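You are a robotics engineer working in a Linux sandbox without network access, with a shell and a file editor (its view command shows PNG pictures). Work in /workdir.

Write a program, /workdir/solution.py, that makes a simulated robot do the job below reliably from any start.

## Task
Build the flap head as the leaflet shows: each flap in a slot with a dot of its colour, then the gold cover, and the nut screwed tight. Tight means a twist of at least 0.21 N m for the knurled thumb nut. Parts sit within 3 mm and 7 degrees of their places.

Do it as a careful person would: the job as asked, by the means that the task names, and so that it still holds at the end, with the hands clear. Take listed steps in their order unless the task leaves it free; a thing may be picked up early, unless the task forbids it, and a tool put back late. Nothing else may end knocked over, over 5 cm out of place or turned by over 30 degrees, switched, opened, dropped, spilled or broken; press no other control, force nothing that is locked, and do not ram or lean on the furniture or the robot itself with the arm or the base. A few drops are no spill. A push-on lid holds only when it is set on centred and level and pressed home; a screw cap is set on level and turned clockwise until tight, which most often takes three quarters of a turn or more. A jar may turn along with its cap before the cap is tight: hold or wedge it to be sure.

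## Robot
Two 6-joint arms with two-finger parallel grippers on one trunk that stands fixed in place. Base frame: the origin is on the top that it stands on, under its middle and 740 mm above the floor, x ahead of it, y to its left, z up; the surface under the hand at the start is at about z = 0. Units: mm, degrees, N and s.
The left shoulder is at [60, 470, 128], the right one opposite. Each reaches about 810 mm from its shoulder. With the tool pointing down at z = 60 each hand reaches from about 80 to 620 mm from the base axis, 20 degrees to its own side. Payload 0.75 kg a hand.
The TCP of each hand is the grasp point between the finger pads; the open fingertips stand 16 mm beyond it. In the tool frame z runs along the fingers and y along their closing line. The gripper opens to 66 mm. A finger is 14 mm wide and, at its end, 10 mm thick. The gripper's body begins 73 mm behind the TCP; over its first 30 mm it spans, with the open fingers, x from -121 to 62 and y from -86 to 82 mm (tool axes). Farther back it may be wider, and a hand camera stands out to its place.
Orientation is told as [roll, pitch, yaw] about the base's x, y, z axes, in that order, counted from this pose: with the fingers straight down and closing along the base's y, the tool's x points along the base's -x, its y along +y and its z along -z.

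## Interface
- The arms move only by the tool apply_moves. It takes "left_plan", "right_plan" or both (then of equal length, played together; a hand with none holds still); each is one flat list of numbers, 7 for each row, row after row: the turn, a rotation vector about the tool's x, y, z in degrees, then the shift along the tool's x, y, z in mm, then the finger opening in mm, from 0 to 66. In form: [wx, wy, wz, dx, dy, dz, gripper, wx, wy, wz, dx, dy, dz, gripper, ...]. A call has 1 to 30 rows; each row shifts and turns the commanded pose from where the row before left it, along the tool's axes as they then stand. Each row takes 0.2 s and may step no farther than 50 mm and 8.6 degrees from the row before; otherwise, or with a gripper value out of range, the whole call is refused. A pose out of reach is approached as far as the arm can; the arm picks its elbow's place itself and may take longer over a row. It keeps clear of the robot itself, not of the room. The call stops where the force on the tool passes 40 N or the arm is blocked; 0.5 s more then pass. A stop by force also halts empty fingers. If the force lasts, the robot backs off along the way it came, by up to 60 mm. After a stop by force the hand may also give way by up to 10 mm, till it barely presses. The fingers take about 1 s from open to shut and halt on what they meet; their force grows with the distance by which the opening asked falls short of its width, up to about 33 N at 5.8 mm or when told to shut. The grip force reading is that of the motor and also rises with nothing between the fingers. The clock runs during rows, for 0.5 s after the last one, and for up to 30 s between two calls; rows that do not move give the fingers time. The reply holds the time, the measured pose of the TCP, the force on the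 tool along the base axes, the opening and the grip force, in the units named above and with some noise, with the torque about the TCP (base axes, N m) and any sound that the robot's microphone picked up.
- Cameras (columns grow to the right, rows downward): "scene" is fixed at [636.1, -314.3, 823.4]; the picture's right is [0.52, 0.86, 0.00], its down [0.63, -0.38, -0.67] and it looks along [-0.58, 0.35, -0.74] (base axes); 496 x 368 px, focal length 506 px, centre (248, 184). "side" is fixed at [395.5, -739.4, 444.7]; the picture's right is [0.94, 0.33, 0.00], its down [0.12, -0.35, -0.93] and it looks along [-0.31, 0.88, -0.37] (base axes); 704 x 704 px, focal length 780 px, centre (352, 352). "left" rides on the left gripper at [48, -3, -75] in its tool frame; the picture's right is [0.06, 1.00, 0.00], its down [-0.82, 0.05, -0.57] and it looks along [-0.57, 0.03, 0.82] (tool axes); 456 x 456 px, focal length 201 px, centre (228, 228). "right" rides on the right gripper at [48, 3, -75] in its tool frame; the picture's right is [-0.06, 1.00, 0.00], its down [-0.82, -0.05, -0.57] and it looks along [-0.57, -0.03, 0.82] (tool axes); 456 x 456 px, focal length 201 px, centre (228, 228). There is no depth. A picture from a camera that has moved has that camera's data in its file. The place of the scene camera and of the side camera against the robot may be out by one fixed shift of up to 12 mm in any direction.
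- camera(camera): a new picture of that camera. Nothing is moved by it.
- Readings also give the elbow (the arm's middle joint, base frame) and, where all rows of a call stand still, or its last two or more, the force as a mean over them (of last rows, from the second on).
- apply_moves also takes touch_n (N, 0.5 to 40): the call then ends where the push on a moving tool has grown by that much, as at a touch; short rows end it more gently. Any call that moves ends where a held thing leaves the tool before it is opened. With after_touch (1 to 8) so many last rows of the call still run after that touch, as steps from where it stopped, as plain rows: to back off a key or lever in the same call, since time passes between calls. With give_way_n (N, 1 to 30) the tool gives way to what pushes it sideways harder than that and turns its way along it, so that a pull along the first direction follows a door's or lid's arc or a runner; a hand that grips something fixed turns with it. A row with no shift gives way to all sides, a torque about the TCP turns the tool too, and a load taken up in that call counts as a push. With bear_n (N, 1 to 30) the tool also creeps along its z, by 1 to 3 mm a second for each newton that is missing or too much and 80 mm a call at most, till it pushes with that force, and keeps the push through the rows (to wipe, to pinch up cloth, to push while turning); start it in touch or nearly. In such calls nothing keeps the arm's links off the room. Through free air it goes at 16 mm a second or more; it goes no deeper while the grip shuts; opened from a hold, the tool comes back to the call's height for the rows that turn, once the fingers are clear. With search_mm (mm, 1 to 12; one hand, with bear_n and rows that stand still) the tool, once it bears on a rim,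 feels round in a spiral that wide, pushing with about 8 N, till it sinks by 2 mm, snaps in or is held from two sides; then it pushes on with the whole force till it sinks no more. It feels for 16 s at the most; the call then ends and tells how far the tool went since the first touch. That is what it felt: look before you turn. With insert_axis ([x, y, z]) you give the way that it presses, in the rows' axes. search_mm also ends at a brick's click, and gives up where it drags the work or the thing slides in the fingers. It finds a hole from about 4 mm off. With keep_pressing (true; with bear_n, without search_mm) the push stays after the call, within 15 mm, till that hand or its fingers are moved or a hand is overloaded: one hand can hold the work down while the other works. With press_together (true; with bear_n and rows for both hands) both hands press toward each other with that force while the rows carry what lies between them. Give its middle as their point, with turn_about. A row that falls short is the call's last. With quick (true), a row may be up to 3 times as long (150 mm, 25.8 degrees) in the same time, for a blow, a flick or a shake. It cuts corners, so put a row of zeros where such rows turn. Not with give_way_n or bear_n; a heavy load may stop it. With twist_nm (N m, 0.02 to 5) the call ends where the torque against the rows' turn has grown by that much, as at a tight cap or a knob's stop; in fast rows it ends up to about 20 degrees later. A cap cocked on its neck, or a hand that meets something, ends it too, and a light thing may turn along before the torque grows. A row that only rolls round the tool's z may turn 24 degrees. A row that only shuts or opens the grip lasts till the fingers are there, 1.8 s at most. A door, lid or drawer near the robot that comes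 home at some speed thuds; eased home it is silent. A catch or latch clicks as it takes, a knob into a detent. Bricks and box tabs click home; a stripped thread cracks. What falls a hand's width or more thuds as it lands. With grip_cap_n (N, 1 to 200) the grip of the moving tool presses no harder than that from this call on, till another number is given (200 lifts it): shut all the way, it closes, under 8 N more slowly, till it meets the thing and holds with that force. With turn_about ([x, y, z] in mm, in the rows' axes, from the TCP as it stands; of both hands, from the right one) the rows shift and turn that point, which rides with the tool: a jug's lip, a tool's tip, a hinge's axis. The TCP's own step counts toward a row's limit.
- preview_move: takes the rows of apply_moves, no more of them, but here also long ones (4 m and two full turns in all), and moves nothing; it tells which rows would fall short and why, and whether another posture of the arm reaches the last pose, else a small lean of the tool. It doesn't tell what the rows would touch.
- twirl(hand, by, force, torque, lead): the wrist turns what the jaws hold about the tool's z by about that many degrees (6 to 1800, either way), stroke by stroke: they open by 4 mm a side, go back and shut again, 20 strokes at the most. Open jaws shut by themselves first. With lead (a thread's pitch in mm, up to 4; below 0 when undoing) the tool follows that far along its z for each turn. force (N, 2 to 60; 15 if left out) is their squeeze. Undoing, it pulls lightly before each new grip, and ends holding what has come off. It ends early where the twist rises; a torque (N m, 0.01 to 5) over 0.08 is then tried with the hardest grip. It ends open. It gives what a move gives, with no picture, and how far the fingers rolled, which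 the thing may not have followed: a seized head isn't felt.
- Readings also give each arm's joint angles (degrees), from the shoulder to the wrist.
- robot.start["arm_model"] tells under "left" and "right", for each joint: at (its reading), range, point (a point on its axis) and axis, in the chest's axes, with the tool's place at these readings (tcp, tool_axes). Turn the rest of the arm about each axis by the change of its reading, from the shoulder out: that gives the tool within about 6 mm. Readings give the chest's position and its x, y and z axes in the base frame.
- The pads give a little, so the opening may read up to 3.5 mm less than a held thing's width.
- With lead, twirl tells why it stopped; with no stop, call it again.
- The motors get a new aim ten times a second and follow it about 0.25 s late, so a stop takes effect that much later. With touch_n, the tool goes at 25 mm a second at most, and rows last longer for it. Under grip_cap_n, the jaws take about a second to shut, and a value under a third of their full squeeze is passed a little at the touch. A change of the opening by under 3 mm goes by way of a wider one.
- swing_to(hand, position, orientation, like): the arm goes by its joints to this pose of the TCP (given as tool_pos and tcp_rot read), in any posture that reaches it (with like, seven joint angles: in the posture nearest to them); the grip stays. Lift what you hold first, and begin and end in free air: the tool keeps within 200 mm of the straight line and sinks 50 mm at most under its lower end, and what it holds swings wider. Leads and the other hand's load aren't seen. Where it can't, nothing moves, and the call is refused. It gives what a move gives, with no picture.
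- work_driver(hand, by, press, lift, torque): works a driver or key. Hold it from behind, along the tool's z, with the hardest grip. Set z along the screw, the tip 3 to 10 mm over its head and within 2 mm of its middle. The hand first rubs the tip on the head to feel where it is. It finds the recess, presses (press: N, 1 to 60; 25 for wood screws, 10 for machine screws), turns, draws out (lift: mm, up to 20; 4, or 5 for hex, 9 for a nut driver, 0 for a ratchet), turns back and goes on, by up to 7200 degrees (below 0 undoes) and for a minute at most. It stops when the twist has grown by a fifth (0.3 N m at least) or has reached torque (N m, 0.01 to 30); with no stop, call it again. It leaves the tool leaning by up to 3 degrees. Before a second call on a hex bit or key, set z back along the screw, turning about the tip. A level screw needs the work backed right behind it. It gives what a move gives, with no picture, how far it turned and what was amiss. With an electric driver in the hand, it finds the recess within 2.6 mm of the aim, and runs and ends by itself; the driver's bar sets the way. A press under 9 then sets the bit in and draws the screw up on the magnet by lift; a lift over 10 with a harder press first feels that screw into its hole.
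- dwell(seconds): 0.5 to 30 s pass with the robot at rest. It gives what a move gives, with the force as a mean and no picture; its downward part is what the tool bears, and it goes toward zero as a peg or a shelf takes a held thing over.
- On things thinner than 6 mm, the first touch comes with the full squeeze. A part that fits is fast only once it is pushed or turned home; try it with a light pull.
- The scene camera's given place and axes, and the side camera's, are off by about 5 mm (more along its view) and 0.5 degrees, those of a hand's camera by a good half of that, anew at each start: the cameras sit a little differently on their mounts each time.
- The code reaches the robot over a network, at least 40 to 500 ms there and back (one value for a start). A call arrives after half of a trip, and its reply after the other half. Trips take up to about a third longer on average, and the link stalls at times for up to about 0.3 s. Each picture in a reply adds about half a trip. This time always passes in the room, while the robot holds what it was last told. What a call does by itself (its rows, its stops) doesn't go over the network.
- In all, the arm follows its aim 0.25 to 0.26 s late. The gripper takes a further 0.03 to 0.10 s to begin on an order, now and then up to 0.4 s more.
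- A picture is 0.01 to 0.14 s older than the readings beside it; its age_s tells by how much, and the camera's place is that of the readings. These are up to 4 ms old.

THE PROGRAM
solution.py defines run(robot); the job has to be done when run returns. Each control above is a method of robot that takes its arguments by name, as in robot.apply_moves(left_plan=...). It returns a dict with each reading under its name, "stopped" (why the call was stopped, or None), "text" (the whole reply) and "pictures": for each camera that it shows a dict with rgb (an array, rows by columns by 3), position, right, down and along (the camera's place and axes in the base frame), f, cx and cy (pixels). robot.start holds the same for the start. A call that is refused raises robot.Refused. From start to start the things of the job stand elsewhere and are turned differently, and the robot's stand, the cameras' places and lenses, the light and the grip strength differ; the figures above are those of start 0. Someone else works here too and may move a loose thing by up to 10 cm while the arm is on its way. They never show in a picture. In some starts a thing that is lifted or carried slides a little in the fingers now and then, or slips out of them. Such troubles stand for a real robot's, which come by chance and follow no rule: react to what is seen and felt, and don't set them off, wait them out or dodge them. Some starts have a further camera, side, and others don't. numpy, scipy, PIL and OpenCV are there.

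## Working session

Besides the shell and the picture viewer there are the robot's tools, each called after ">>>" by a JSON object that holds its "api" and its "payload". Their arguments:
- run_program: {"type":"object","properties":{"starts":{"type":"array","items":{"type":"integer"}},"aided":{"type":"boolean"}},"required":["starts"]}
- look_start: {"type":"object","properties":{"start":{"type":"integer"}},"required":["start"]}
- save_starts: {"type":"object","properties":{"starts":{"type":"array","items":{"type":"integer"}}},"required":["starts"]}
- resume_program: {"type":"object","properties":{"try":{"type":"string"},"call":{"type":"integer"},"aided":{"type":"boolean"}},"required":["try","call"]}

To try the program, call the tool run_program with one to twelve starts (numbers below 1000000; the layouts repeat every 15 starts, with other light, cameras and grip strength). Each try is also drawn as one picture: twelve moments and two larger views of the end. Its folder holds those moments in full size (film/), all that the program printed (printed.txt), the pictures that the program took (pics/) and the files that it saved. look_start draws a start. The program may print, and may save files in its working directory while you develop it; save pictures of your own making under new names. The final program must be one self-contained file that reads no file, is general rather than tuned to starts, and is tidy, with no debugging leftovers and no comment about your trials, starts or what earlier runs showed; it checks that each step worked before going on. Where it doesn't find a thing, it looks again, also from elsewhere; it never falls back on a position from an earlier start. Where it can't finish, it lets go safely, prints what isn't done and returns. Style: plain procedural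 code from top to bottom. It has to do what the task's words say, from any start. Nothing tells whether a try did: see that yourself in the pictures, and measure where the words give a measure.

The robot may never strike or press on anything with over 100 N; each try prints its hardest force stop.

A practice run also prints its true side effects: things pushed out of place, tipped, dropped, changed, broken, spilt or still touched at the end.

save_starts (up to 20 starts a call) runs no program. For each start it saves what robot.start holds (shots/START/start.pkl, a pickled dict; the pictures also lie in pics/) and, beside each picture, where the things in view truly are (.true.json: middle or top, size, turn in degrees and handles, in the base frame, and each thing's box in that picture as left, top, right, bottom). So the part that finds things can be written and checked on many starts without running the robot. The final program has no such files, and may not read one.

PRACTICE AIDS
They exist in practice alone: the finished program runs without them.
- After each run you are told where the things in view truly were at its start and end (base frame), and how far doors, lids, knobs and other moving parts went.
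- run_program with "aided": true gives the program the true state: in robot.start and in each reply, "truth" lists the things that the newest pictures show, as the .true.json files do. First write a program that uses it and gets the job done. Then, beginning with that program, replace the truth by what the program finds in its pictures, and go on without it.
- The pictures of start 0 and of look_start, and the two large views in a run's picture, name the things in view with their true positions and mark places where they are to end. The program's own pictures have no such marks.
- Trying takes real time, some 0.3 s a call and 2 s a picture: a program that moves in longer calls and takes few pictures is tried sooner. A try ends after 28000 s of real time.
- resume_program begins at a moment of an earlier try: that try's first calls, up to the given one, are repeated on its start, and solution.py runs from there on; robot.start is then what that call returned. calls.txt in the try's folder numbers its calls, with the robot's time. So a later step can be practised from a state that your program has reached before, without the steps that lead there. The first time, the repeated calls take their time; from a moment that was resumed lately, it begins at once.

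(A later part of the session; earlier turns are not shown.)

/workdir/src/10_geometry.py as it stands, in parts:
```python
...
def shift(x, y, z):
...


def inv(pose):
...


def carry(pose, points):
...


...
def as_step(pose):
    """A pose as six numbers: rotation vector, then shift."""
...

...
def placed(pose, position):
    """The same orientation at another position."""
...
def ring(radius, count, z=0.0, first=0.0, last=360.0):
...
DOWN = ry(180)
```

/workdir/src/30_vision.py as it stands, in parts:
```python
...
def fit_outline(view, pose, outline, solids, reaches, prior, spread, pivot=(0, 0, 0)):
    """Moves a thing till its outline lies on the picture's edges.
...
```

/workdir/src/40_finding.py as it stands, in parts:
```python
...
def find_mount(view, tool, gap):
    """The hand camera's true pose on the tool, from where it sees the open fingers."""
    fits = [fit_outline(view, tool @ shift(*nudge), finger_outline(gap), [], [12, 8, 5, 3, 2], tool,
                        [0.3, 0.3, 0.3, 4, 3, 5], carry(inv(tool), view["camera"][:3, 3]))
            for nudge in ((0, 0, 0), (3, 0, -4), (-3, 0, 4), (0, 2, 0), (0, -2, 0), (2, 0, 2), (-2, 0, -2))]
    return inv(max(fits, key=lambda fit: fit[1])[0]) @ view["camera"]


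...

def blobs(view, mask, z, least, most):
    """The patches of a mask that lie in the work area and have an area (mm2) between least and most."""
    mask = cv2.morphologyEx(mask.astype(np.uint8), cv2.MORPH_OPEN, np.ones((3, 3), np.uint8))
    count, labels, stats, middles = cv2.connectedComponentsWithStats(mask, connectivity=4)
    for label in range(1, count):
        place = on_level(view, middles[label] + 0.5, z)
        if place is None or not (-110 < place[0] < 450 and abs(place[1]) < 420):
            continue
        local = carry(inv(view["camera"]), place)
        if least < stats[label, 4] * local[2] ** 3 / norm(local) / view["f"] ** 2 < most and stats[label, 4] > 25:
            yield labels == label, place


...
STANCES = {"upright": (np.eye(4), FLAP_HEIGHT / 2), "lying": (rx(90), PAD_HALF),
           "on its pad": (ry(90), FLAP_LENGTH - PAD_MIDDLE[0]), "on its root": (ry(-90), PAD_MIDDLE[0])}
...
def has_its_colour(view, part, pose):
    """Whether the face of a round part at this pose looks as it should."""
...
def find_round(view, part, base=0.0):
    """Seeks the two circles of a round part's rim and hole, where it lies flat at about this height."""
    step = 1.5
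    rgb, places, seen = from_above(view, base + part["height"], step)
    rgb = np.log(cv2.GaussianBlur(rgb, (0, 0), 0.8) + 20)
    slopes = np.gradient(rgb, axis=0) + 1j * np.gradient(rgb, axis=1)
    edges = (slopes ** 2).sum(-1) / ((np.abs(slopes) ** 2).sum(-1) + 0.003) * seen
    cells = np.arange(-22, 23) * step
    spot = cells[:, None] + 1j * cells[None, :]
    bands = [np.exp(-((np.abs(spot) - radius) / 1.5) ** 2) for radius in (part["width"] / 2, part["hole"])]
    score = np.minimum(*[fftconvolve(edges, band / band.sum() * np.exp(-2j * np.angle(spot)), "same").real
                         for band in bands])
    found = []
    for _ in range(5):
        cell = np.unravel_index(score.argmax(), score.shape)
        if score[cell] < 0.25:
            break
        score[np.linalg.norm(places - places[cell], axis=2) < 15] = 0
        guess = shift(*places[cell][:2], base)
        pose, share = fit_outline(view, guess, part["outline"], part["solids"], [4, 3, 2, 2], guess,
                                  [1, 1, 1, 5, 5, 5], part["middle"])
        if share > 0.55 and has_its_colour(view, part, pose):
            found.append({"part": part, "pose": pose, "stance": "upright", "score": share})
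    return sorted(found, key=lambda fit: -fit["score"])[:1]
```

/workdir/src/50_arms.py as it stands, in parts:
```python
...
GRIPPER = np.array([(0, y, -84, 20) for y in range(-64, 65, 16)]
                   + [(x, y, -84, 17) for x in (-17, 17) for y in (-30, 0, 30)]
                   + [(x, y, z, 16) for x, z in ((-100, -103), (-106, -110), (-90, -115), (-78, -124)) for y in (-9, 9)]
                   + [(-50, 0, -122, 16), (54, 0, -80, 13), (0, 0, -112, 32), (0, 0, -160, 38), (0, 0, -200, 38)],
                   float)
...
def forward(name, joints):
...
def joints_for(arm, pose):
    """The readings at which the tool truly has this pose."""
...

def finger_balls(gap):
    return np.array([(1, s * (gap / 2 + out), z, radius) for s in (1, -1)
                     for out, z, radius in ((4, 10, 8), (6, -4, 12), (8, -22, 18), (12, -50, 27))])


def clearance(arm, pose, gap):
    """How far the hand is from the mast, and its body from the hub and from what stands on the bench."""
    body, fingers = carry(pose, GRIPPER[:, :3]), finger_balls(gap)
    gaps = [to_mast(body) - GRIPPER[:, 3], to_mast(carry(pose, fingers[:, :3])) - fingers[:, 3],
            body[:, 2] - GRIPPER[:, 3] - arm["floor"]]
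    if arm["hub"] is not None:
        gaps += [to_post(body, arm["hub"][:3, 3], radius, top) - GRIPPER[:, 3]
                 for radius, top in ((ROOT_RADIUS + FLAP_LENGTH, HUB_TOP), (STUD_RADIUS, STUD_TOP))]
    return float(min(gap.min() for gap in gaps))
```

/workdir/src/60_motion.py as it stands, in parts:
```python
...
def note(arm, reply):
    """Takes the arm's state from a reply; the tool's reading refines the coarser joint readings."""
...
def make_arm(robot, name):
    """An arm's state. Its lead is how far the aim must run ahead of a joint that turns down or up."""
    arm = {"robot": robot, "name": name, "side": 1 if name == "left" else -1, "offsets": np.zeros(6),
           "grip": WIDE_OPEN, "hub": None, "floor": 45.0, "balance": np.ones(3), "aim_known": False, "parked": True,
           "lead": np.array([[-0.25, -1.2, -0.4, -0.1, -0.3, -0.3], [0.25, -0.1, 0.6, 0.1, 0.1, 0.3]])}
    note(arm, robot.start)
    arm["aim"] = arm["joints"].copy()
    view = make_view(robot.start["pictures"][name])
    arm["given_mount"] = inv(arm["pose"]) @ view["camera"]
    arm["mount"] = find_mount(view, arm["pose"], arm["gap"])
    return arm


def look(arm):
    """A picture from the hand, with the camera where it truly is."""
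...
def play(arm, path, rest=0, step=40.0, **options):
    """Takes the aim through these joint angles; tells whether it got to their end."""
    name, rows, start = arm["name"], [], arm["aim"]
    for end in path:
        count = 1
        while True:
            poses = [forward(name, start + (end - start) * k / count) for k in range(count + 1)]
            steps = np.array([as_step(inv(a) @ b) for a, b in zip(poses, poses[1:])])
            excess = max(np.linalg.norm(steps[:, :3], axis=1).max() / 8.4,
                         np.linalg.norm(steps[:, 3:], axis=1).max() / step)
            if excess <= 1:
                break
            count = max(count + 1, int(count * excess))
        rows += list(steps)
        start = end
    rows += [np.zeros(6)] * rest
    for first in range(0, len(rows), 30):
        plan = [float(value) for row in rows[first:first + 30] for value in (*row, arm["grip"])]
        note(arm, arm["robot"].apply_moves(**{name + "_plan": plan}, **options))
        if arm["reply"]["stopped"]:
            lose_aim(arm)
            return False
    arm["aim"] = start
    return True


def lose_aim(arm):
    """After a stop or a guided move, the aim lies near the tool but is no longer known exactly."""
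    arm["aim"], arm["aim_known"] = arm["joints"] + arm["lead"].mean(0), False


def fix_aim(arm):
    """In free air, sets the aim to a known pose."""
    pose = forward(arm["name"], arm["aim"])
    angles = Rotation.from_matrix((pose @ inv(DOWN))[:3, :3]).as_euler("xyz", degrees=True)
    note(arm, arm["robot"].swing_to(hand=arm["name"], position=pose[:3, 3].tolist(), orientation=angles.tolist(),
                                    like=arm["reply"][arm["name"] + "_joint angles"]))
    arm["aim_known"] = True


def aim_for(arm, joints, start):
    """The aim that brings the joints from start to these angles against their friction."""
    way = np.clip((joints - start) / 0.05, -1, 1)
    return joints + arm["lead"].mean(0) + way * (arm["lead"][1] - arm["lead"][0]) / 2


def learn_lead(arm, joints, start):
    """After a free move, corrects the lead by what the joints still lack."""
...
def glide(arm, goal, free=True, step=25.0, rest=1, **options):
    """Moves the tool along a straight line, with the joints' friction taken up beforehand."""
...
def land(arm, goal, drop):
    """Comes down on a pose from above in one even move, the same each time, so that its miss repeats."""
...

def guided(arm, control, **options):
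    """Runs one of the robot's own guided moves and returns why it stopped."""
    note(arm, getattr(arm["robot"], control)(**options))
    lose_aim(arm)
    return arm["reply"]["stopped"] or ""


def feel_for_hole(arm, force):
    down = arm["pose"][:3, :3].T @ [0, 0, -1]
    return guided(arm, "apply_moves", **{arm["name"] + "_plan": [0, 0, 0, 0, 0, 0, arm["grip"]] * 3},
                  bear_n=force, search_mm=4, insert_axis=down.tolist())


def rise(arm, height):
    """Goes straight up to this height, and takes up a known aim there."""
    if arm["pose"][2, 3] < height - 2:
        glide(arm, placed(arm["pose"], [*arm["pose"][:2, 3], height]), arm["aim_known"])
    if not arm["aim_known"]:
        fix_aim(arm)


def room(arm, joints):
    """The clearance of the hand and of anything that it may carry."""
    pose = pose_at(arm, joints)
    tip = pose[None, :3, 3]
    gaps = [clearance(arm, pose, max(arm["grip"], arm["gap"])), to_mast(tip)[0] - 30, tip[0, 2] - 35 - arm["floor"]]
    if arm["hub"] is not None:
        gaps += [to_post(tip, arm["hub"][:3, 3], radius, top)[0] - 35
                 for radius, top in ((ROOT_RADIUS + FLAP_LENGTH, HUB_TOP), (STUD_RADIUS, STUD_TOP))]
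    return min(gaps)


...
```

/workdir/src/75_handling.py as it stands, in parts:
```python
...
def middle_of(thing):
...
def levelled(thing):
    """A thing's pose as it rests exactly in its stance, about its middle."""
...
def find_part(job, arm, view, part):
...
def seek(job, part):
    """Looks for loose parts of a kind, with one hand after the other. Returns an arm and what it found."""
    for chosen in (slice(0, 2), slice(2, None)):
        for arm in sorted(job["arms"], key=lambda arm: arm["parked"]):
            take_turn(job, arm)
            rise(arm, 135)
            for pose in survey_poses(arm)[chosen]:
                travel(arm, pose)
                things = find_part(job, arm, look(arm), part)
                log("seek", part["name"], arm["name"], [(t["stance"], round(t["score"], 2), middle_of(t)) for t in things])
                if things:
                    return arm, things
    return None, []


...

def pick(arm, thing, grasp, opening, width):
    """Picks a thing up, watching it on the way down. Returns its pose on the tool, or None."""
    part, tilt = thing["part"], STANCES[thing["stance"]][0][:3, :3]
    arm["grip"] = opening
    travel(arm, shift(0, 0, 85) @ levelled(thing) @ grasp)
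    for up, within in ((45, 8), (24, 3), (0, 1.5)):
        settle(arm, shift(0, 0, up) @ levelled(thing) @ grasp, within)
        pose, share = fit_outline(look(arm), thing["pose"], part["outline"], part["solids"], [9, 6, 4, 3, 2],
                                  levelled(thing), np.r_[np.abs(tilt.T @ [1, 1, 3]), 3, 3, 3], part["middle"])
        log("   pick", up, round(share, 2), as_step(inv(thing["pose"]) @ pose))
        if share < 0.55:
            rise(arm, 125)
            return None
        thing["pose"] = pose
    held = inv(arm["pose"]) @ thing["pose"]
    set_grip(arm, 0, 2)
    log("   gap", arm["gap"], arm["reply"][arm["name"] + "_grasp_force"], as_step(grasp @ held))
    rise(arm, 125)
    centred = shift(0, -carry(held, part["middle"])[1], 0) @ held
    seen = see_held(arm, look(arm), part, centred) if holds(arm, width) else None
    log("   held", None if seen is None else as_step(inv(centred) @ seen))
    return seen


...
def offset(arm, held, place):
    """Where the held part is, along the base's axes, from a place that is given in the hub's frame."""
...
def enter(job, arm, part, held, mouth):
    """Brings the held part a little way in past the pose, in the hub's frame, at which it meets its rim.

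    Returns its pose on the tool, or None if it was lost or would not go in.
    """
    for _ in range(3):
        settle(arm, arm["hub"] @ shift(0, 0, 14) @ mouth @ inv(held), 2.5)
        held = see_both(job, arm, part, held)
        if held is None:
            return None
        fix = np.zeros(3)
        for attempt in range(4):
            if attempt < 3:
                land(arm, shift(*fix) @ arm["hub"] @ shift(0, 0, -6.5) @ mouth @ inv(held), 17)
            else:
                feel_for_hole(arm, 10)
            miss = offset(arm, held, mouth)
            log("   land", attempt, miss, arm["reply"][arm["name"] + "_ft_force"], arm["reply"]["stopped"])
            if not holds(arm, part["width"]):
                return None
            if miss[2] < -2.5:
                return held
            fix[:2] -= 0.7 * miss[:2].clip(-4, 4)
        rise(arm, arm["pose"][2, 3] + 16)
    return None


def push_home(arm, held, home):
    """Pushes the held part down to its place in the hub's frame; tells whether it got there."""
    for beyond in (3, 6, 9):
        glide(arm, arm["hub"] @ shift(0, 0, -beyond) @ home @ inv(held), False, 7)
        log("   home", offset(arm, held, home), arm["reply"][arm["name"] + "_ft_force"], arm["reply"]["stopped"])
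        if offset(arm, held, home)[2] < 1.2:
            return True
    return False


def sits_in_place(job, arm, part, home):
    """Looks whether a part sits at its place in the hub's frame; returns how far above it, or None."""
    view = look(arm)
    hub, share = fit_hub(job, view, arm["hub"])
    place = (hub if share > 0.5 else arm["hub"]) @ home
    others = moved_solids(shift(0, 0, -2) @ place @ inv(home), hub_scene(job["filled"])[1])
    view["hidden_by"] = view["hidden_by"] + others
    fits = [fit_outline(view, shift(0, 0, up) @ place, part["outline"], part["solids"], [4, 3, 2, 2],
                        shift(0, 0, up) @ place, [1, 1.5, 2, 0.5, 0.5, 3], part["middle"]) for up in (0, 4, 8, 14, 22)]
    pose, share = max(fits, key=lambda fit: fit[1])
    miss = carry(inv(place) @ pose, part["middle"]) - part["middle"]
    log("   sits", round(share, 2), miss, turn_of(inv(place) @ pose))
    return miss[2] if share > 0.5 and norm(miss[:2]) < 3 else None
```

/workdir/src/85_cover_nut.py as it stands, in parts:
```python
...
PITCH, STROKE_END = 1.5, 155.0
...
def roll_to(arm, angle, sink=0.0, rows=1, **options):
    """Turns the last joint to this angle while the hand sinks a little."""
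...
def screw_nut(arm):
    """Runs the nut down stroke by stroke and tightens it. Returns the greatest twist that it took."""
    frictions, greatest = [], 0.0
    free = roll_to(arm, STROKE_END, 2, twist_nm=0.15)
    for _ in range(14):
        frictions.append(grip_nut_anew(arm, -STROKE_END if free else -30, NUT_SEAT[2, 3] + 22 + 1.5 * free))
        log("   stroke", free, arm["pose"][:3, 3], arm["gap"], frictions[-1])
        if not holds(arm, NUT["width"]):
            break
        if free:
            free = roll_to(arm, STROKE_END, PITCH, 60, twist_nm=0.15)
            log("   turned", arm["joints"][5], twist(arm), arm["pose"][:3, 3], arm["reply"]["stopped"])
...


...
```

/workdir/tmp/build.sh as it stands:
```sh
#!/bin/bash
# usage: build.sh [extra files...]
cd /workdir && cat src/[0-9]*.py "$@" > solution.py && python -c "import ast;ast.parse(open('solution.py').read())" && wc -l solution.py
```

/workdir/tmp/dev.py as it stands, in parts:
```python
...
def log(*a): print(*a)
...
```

View /workdir/tmp/z.png

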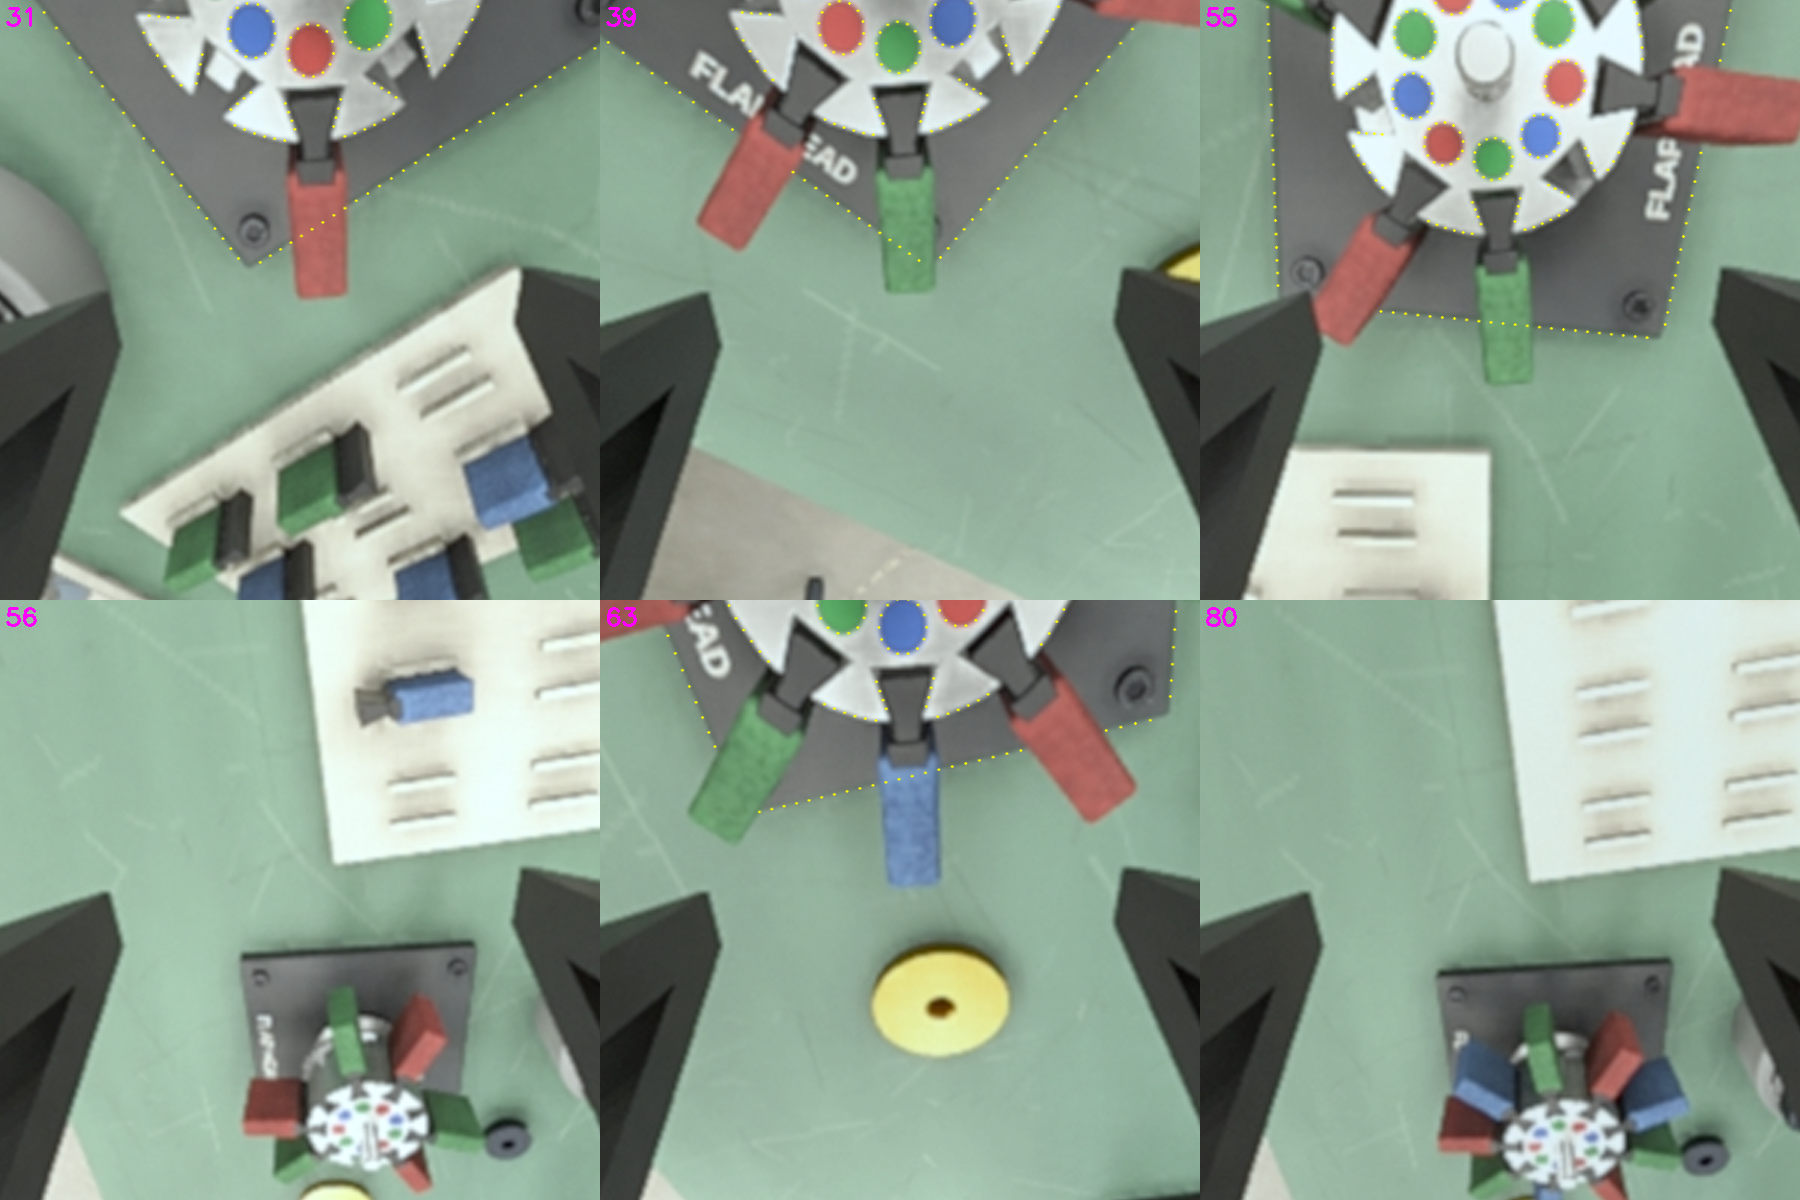

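```bash
cd /workdir && python - <<'EOF'
def edit(p,*pairs):
    s=open(p).read()
    for a,b in pairs:
        if isinstance(a,tuple):
            i=s.index(a[0]);j=s.index(a[1],i) if a[1] else len(s); s=s[:i]+b+s[j:]
        else:
            assert a in s,(p,a); s=s.replace(a,b)
    open(p,'w').write(s)
import inspect
open('tmp/ed.py','w').write('''def edit(p,*pairs):
    p='/workdir/src/'+p
    s=open(p).read()
    for a,b in pairs:
        if isinstance(a,tuple):
            i=s.index(a[0]);j=s.index(a[1],i) if a[1] else len(s); s=s[:i]+b+s[j:]
        else:
            assert a in s,(p,a); s=s.replace(a,b)
    open(p,'w').write(s)
''')
edit('src/50_arms.py',('''def finger_balls''','''def to_backdrop(points):
    """Distances to the slanted room behind and before the work, where the leaflet may stand."""
    return 0.9 * (np.minimum(points[:, 0] + 55, 355 - points[:, 0]) + 0.5 * points[:, 2])


def finger_balls'''),
('''            body[:, 2] - GRIPPER[:, 3] - arm["floor"]]''','''            body[:, 2] - GRIPPER[:, 3] - arm["floor"], to_backdrop(body) - GRIPPER[:, 3] + 8]'''),
('"""How far the hand is from the mast, and its body from the hub and from what stands on the bench."""','"""How far the hand is from the mast, and its body from the hub and from all else on the bench."""'))
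edit('src/60_motion.py',
('''"aim_known": False, "parked": True,''','''"parked": True,'''),
('''            lose_aim(arm)
            return False''','''            fix_aim(arm)
            return False'''),
(('def lose_aim','def aim_for'),'''def fix_aim(arm):
    """After a stop or a guided move the aim is not known; this sets it where it leaves the tool at rest."""
    name, arm["aim"] = arm["name"], arm["joints"] + arm["lead"].mean(0)
    pose = forward(name, arm["aim"])
    angles = Rotation.from_matrix((pose @ inv(DOWN))[:3, :3]).as_euler("xyz", degrees=True)
    log("   fix aim after:", arm["reply"]["stopped"])
    try:
        note(arm, arm["robot"].swing_to(hand=name, position=pose[:3, 3].tolist(), orientation=angles.tolist(),
                                        like=arm["reply"][name + "_joint angles"]))
        arm["aim_known"] = True
    except arm["robot"].Refused as refusal:
        log("   refused", refusal)
        arm["aim_known"] = False


'''),
(('def guided','def room'),'''def feel_for_hole(arm):
    """Lets the robot bear down and feel round in a spiral till what it holds sinks."""
    down = arm["pose"][:3, :3].T @ [0, 0, -1]
    note(arm, arm["robot"].apply_moves(**{arm["name"] + "_plan": [0, 0, 0, 0, 0, 0, arm["grip"]] * 3},
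                                       bear_n=10, search_mm=4, insert_axis=down.tolist()))
    fix_aim(arm)


def upward_force(arm):
    return arm["reply"][arm["name"] + "_ft_force"][2]


def rise(arm, height):
    """Goes straight up to this height."""
    if arm["pose"][2, 3] < height - 2:
        glide(arm, placed(arm["pose"], [*arm["pose"][:2, 3], height]), arm["aim_known"])


'''),
('''    arm["aim"] = arm["joints"].copy()
''','''    arm["aim"], arm["aim_known"] = arm["joints"].copy(), False
'''))
edit('src/40_finding.py',
('''        if place is None or not (-110 < place[0] < 450 and abs(place[1]) < 420):''','''        if place is None or not within_work(place):'''),
('''def blobs(''','''def within_work(place):
    return -75 < place[0] < 375 and abs(place[1]) < 420


def blobs('''),
('''        if share > 0.55 and has_its_colour(view, part, pose):''','''        if share > 0.55 and within_work(pose[:3, 3]) and has_its_colour(view, part, pose):'''))
edit('src/75_handling.py',
('''                things = find_part(job, arm, look(arm), part)
''','''                things = find_part(job, arm, look(arm), part)
                things = [thing for thing in things if arm["side"] * middle_of(thing)[1] > -20]
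'''),
('''round(t["score"], 2)''','''round(float(t["score"]), 2)'''),
('''def pick(''','''def see_again(view, thing):
    """Refines a thing's pose from a closer picture; tells whether it is still there."""
    part, level = thing["part"], levelled(thing)
    spread = np.r_[np.abs(STANCES[thing["stance"]][0][:3, :3].T @ [1, 1, 3]), 3, 3, 3]
    best, best_share = None, 0.55
    for nudge in np.vstack([np.zeros(3), ring(4, 6), ring(8, 8), ring(4, 4, 5), ring(4, 4, -5)]):
        pose, share = fit_outline(view, shift(*nudge) @ thing["pose"], part["outline"], part["solids"],
                                  [7, 5, 4, 3, 2], shift(*nudge) @ level, spread, part["middle"])
        if share > best_share:
            best, best_share = pose, share
        if best_share > 0.78:
            break
    log("   pick", round(best_share, 2), None if best is None else as_step(inv(thing["pose"]) @ best))
    if best is not None:
        thing["pose"] = best
    return best is not None


def pick('''),
(('''        pose, share = fit_outline(look(arm), thing["pose"]''','''    held = inv(arm["pose"]) @ thing'''),'''        if not see_again(look(arm), thing):
            rise(arm, 125)
            return None
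'''),
('''    part, tilt = thing["part"], STANCES[thing["stance"]][0][:3, :3]
''','''    part = thing["part"]
'''),
(('''        fix = np.zeros(3)
''','''            log("   land"'''),'''        fix, free = np.zeros(3), max(upward_force(arm), 3)
        for attempt in range(4):
            if attempt < 3:
                land(arm, shift(*fix) @ arm["hub"] @ shift(0, 0, -6.5) @ mouth @ inv(held), 17)
                if offset(arm, held, mouth)[2] > -2.5 and upward_force(arm) < free + 3:
                    log("   short", offset(arm, held, mouth), upward_force(arm), free)
                    nudge(arm, shift(0, 0, -4) @ arm["pose"])
            else:
                feel_for_hole(arm)
            miss = offset(arm, held, mouth)
'''),
(('def push_home','def sits_in'),'''def push_home(arm, held, home):
    """Pushes the held part down to its place in the hub's frame; tells whether it got there."""
    for beyond in (2.5, 5, 8):
        if offset(arm, held, home)[2] < 1.7:
            break
        glide(arm, arm["hub"] @ shift(0, 0, -beyond) @ home @ inv(held), False, 7)
        log("   home", offset(arm, held, home), arm["reply"][arm["name"] + "_ft_force"], arm["reply"]["stopped"])
    return offset(arm, held, home)[2] < 1.7


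'''),
(('''    fits = [fit_outline(view, shift(0, 0, up) @ place''','''    miss = carry(inv(place)'''),'''    fits = [fit_outline(view, shift(0, 0, up) @ place, part["outline"], part["solids"], [4, 3, 2, 2],
                        shift(0, 0, up) @ place, [1, 1.5, 2, 0.7, 0.7, 1.5], part["middle"]) for up in (0, 5, 10, 16, 23)]
    pose, share = max(fits, key=lambda fit: fit[1] + 0.15 * (fit is fits[0]))
'''),
('''    for nudge in np.vstack''','''    for aside in np.vstack'''),('shift(*nudge)','shift(*aside)'))
edit('src/60_motion.py',('''def feel_for_hole''','''def nudge(arm, goal):
    """Goes on a little way, as the joints were going."""
    return play(arm, [arm["aim"] + joints_for(arm, goal) - joints_for(arm, arm["pose"])], rest=1)


def feel_for_hole'''))
edit('src/85_cover_nut.py',('''    if not arm["aim_known"]:
        fix_aim(arm)
''',''),('PITCH, 60,','PITCH, 90,'),('roll_to(arm, STROKE_END, 2, twist_nm','roll_to(arm, STROKE_END, 2, 30, twist_nm'))
EOF
tmp/build.sh tmp/dev.py; cat > tmp/r.sh <<'EOF'
#!/bin/bash
# brief view of a run's prints
for f in /workdir/runs/$1_*/printed.txt; do echo "== $f"; sed 's/ *\[view \([0-9]*\) t=[0-9]*\]/#\1/g' $f | awk '
/SLOT|FETCH/ {printf "\n%s %s c=%s:", $1,$2,($0~/cost/)?substr($0,index($0,"cost")+5,4):""; next}
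/ pick / { if ($0~/None/) printf " PICKFAIL(%s)",$1; else if ($3<0.68) printf " p%s(%s)",$3,$1; next}
/ gap / {g=$3; next}
/ held / { if ($0~/None/) printf " HELDFAIL(%s)",$1; next}
/ hub / { if ($3<0.75) printf " h%s(%s)",$3,$1; next}
/ land / {printf " L"; next}
/ short / {printf " s"; next}
/ home / {printf " H"; next}
/ sits / {match($0,/\[[^]]*\]/); printf " sits %s %s",$3,substr($0,RSTART,RLENGTH); next}
/seek / { if ($0~/\[\]/) printf " -"; if ($0~/lying|on its/) printf " ODD(%s)",$1; next}
/ stroke / {printf "."; next}
/ turned / {next}
/bearings/ {next}
{printf " | %s", substr($0,1,150)} END {print "  grip",g}' | paste -sd' ' | sed 's/SLOT /\n/g; s/FETCH /\n/g' | grep -v -E '^[0-9] c=0\.[0-2][0-9]?.?: L H sits 0\.[6-9][0-9]? \[[^]]*[ -][01]\.[0-9 ]*\] *$'; done
EOF
chmod +x tmp/r.sh
```

```text
1425 solution.py
```

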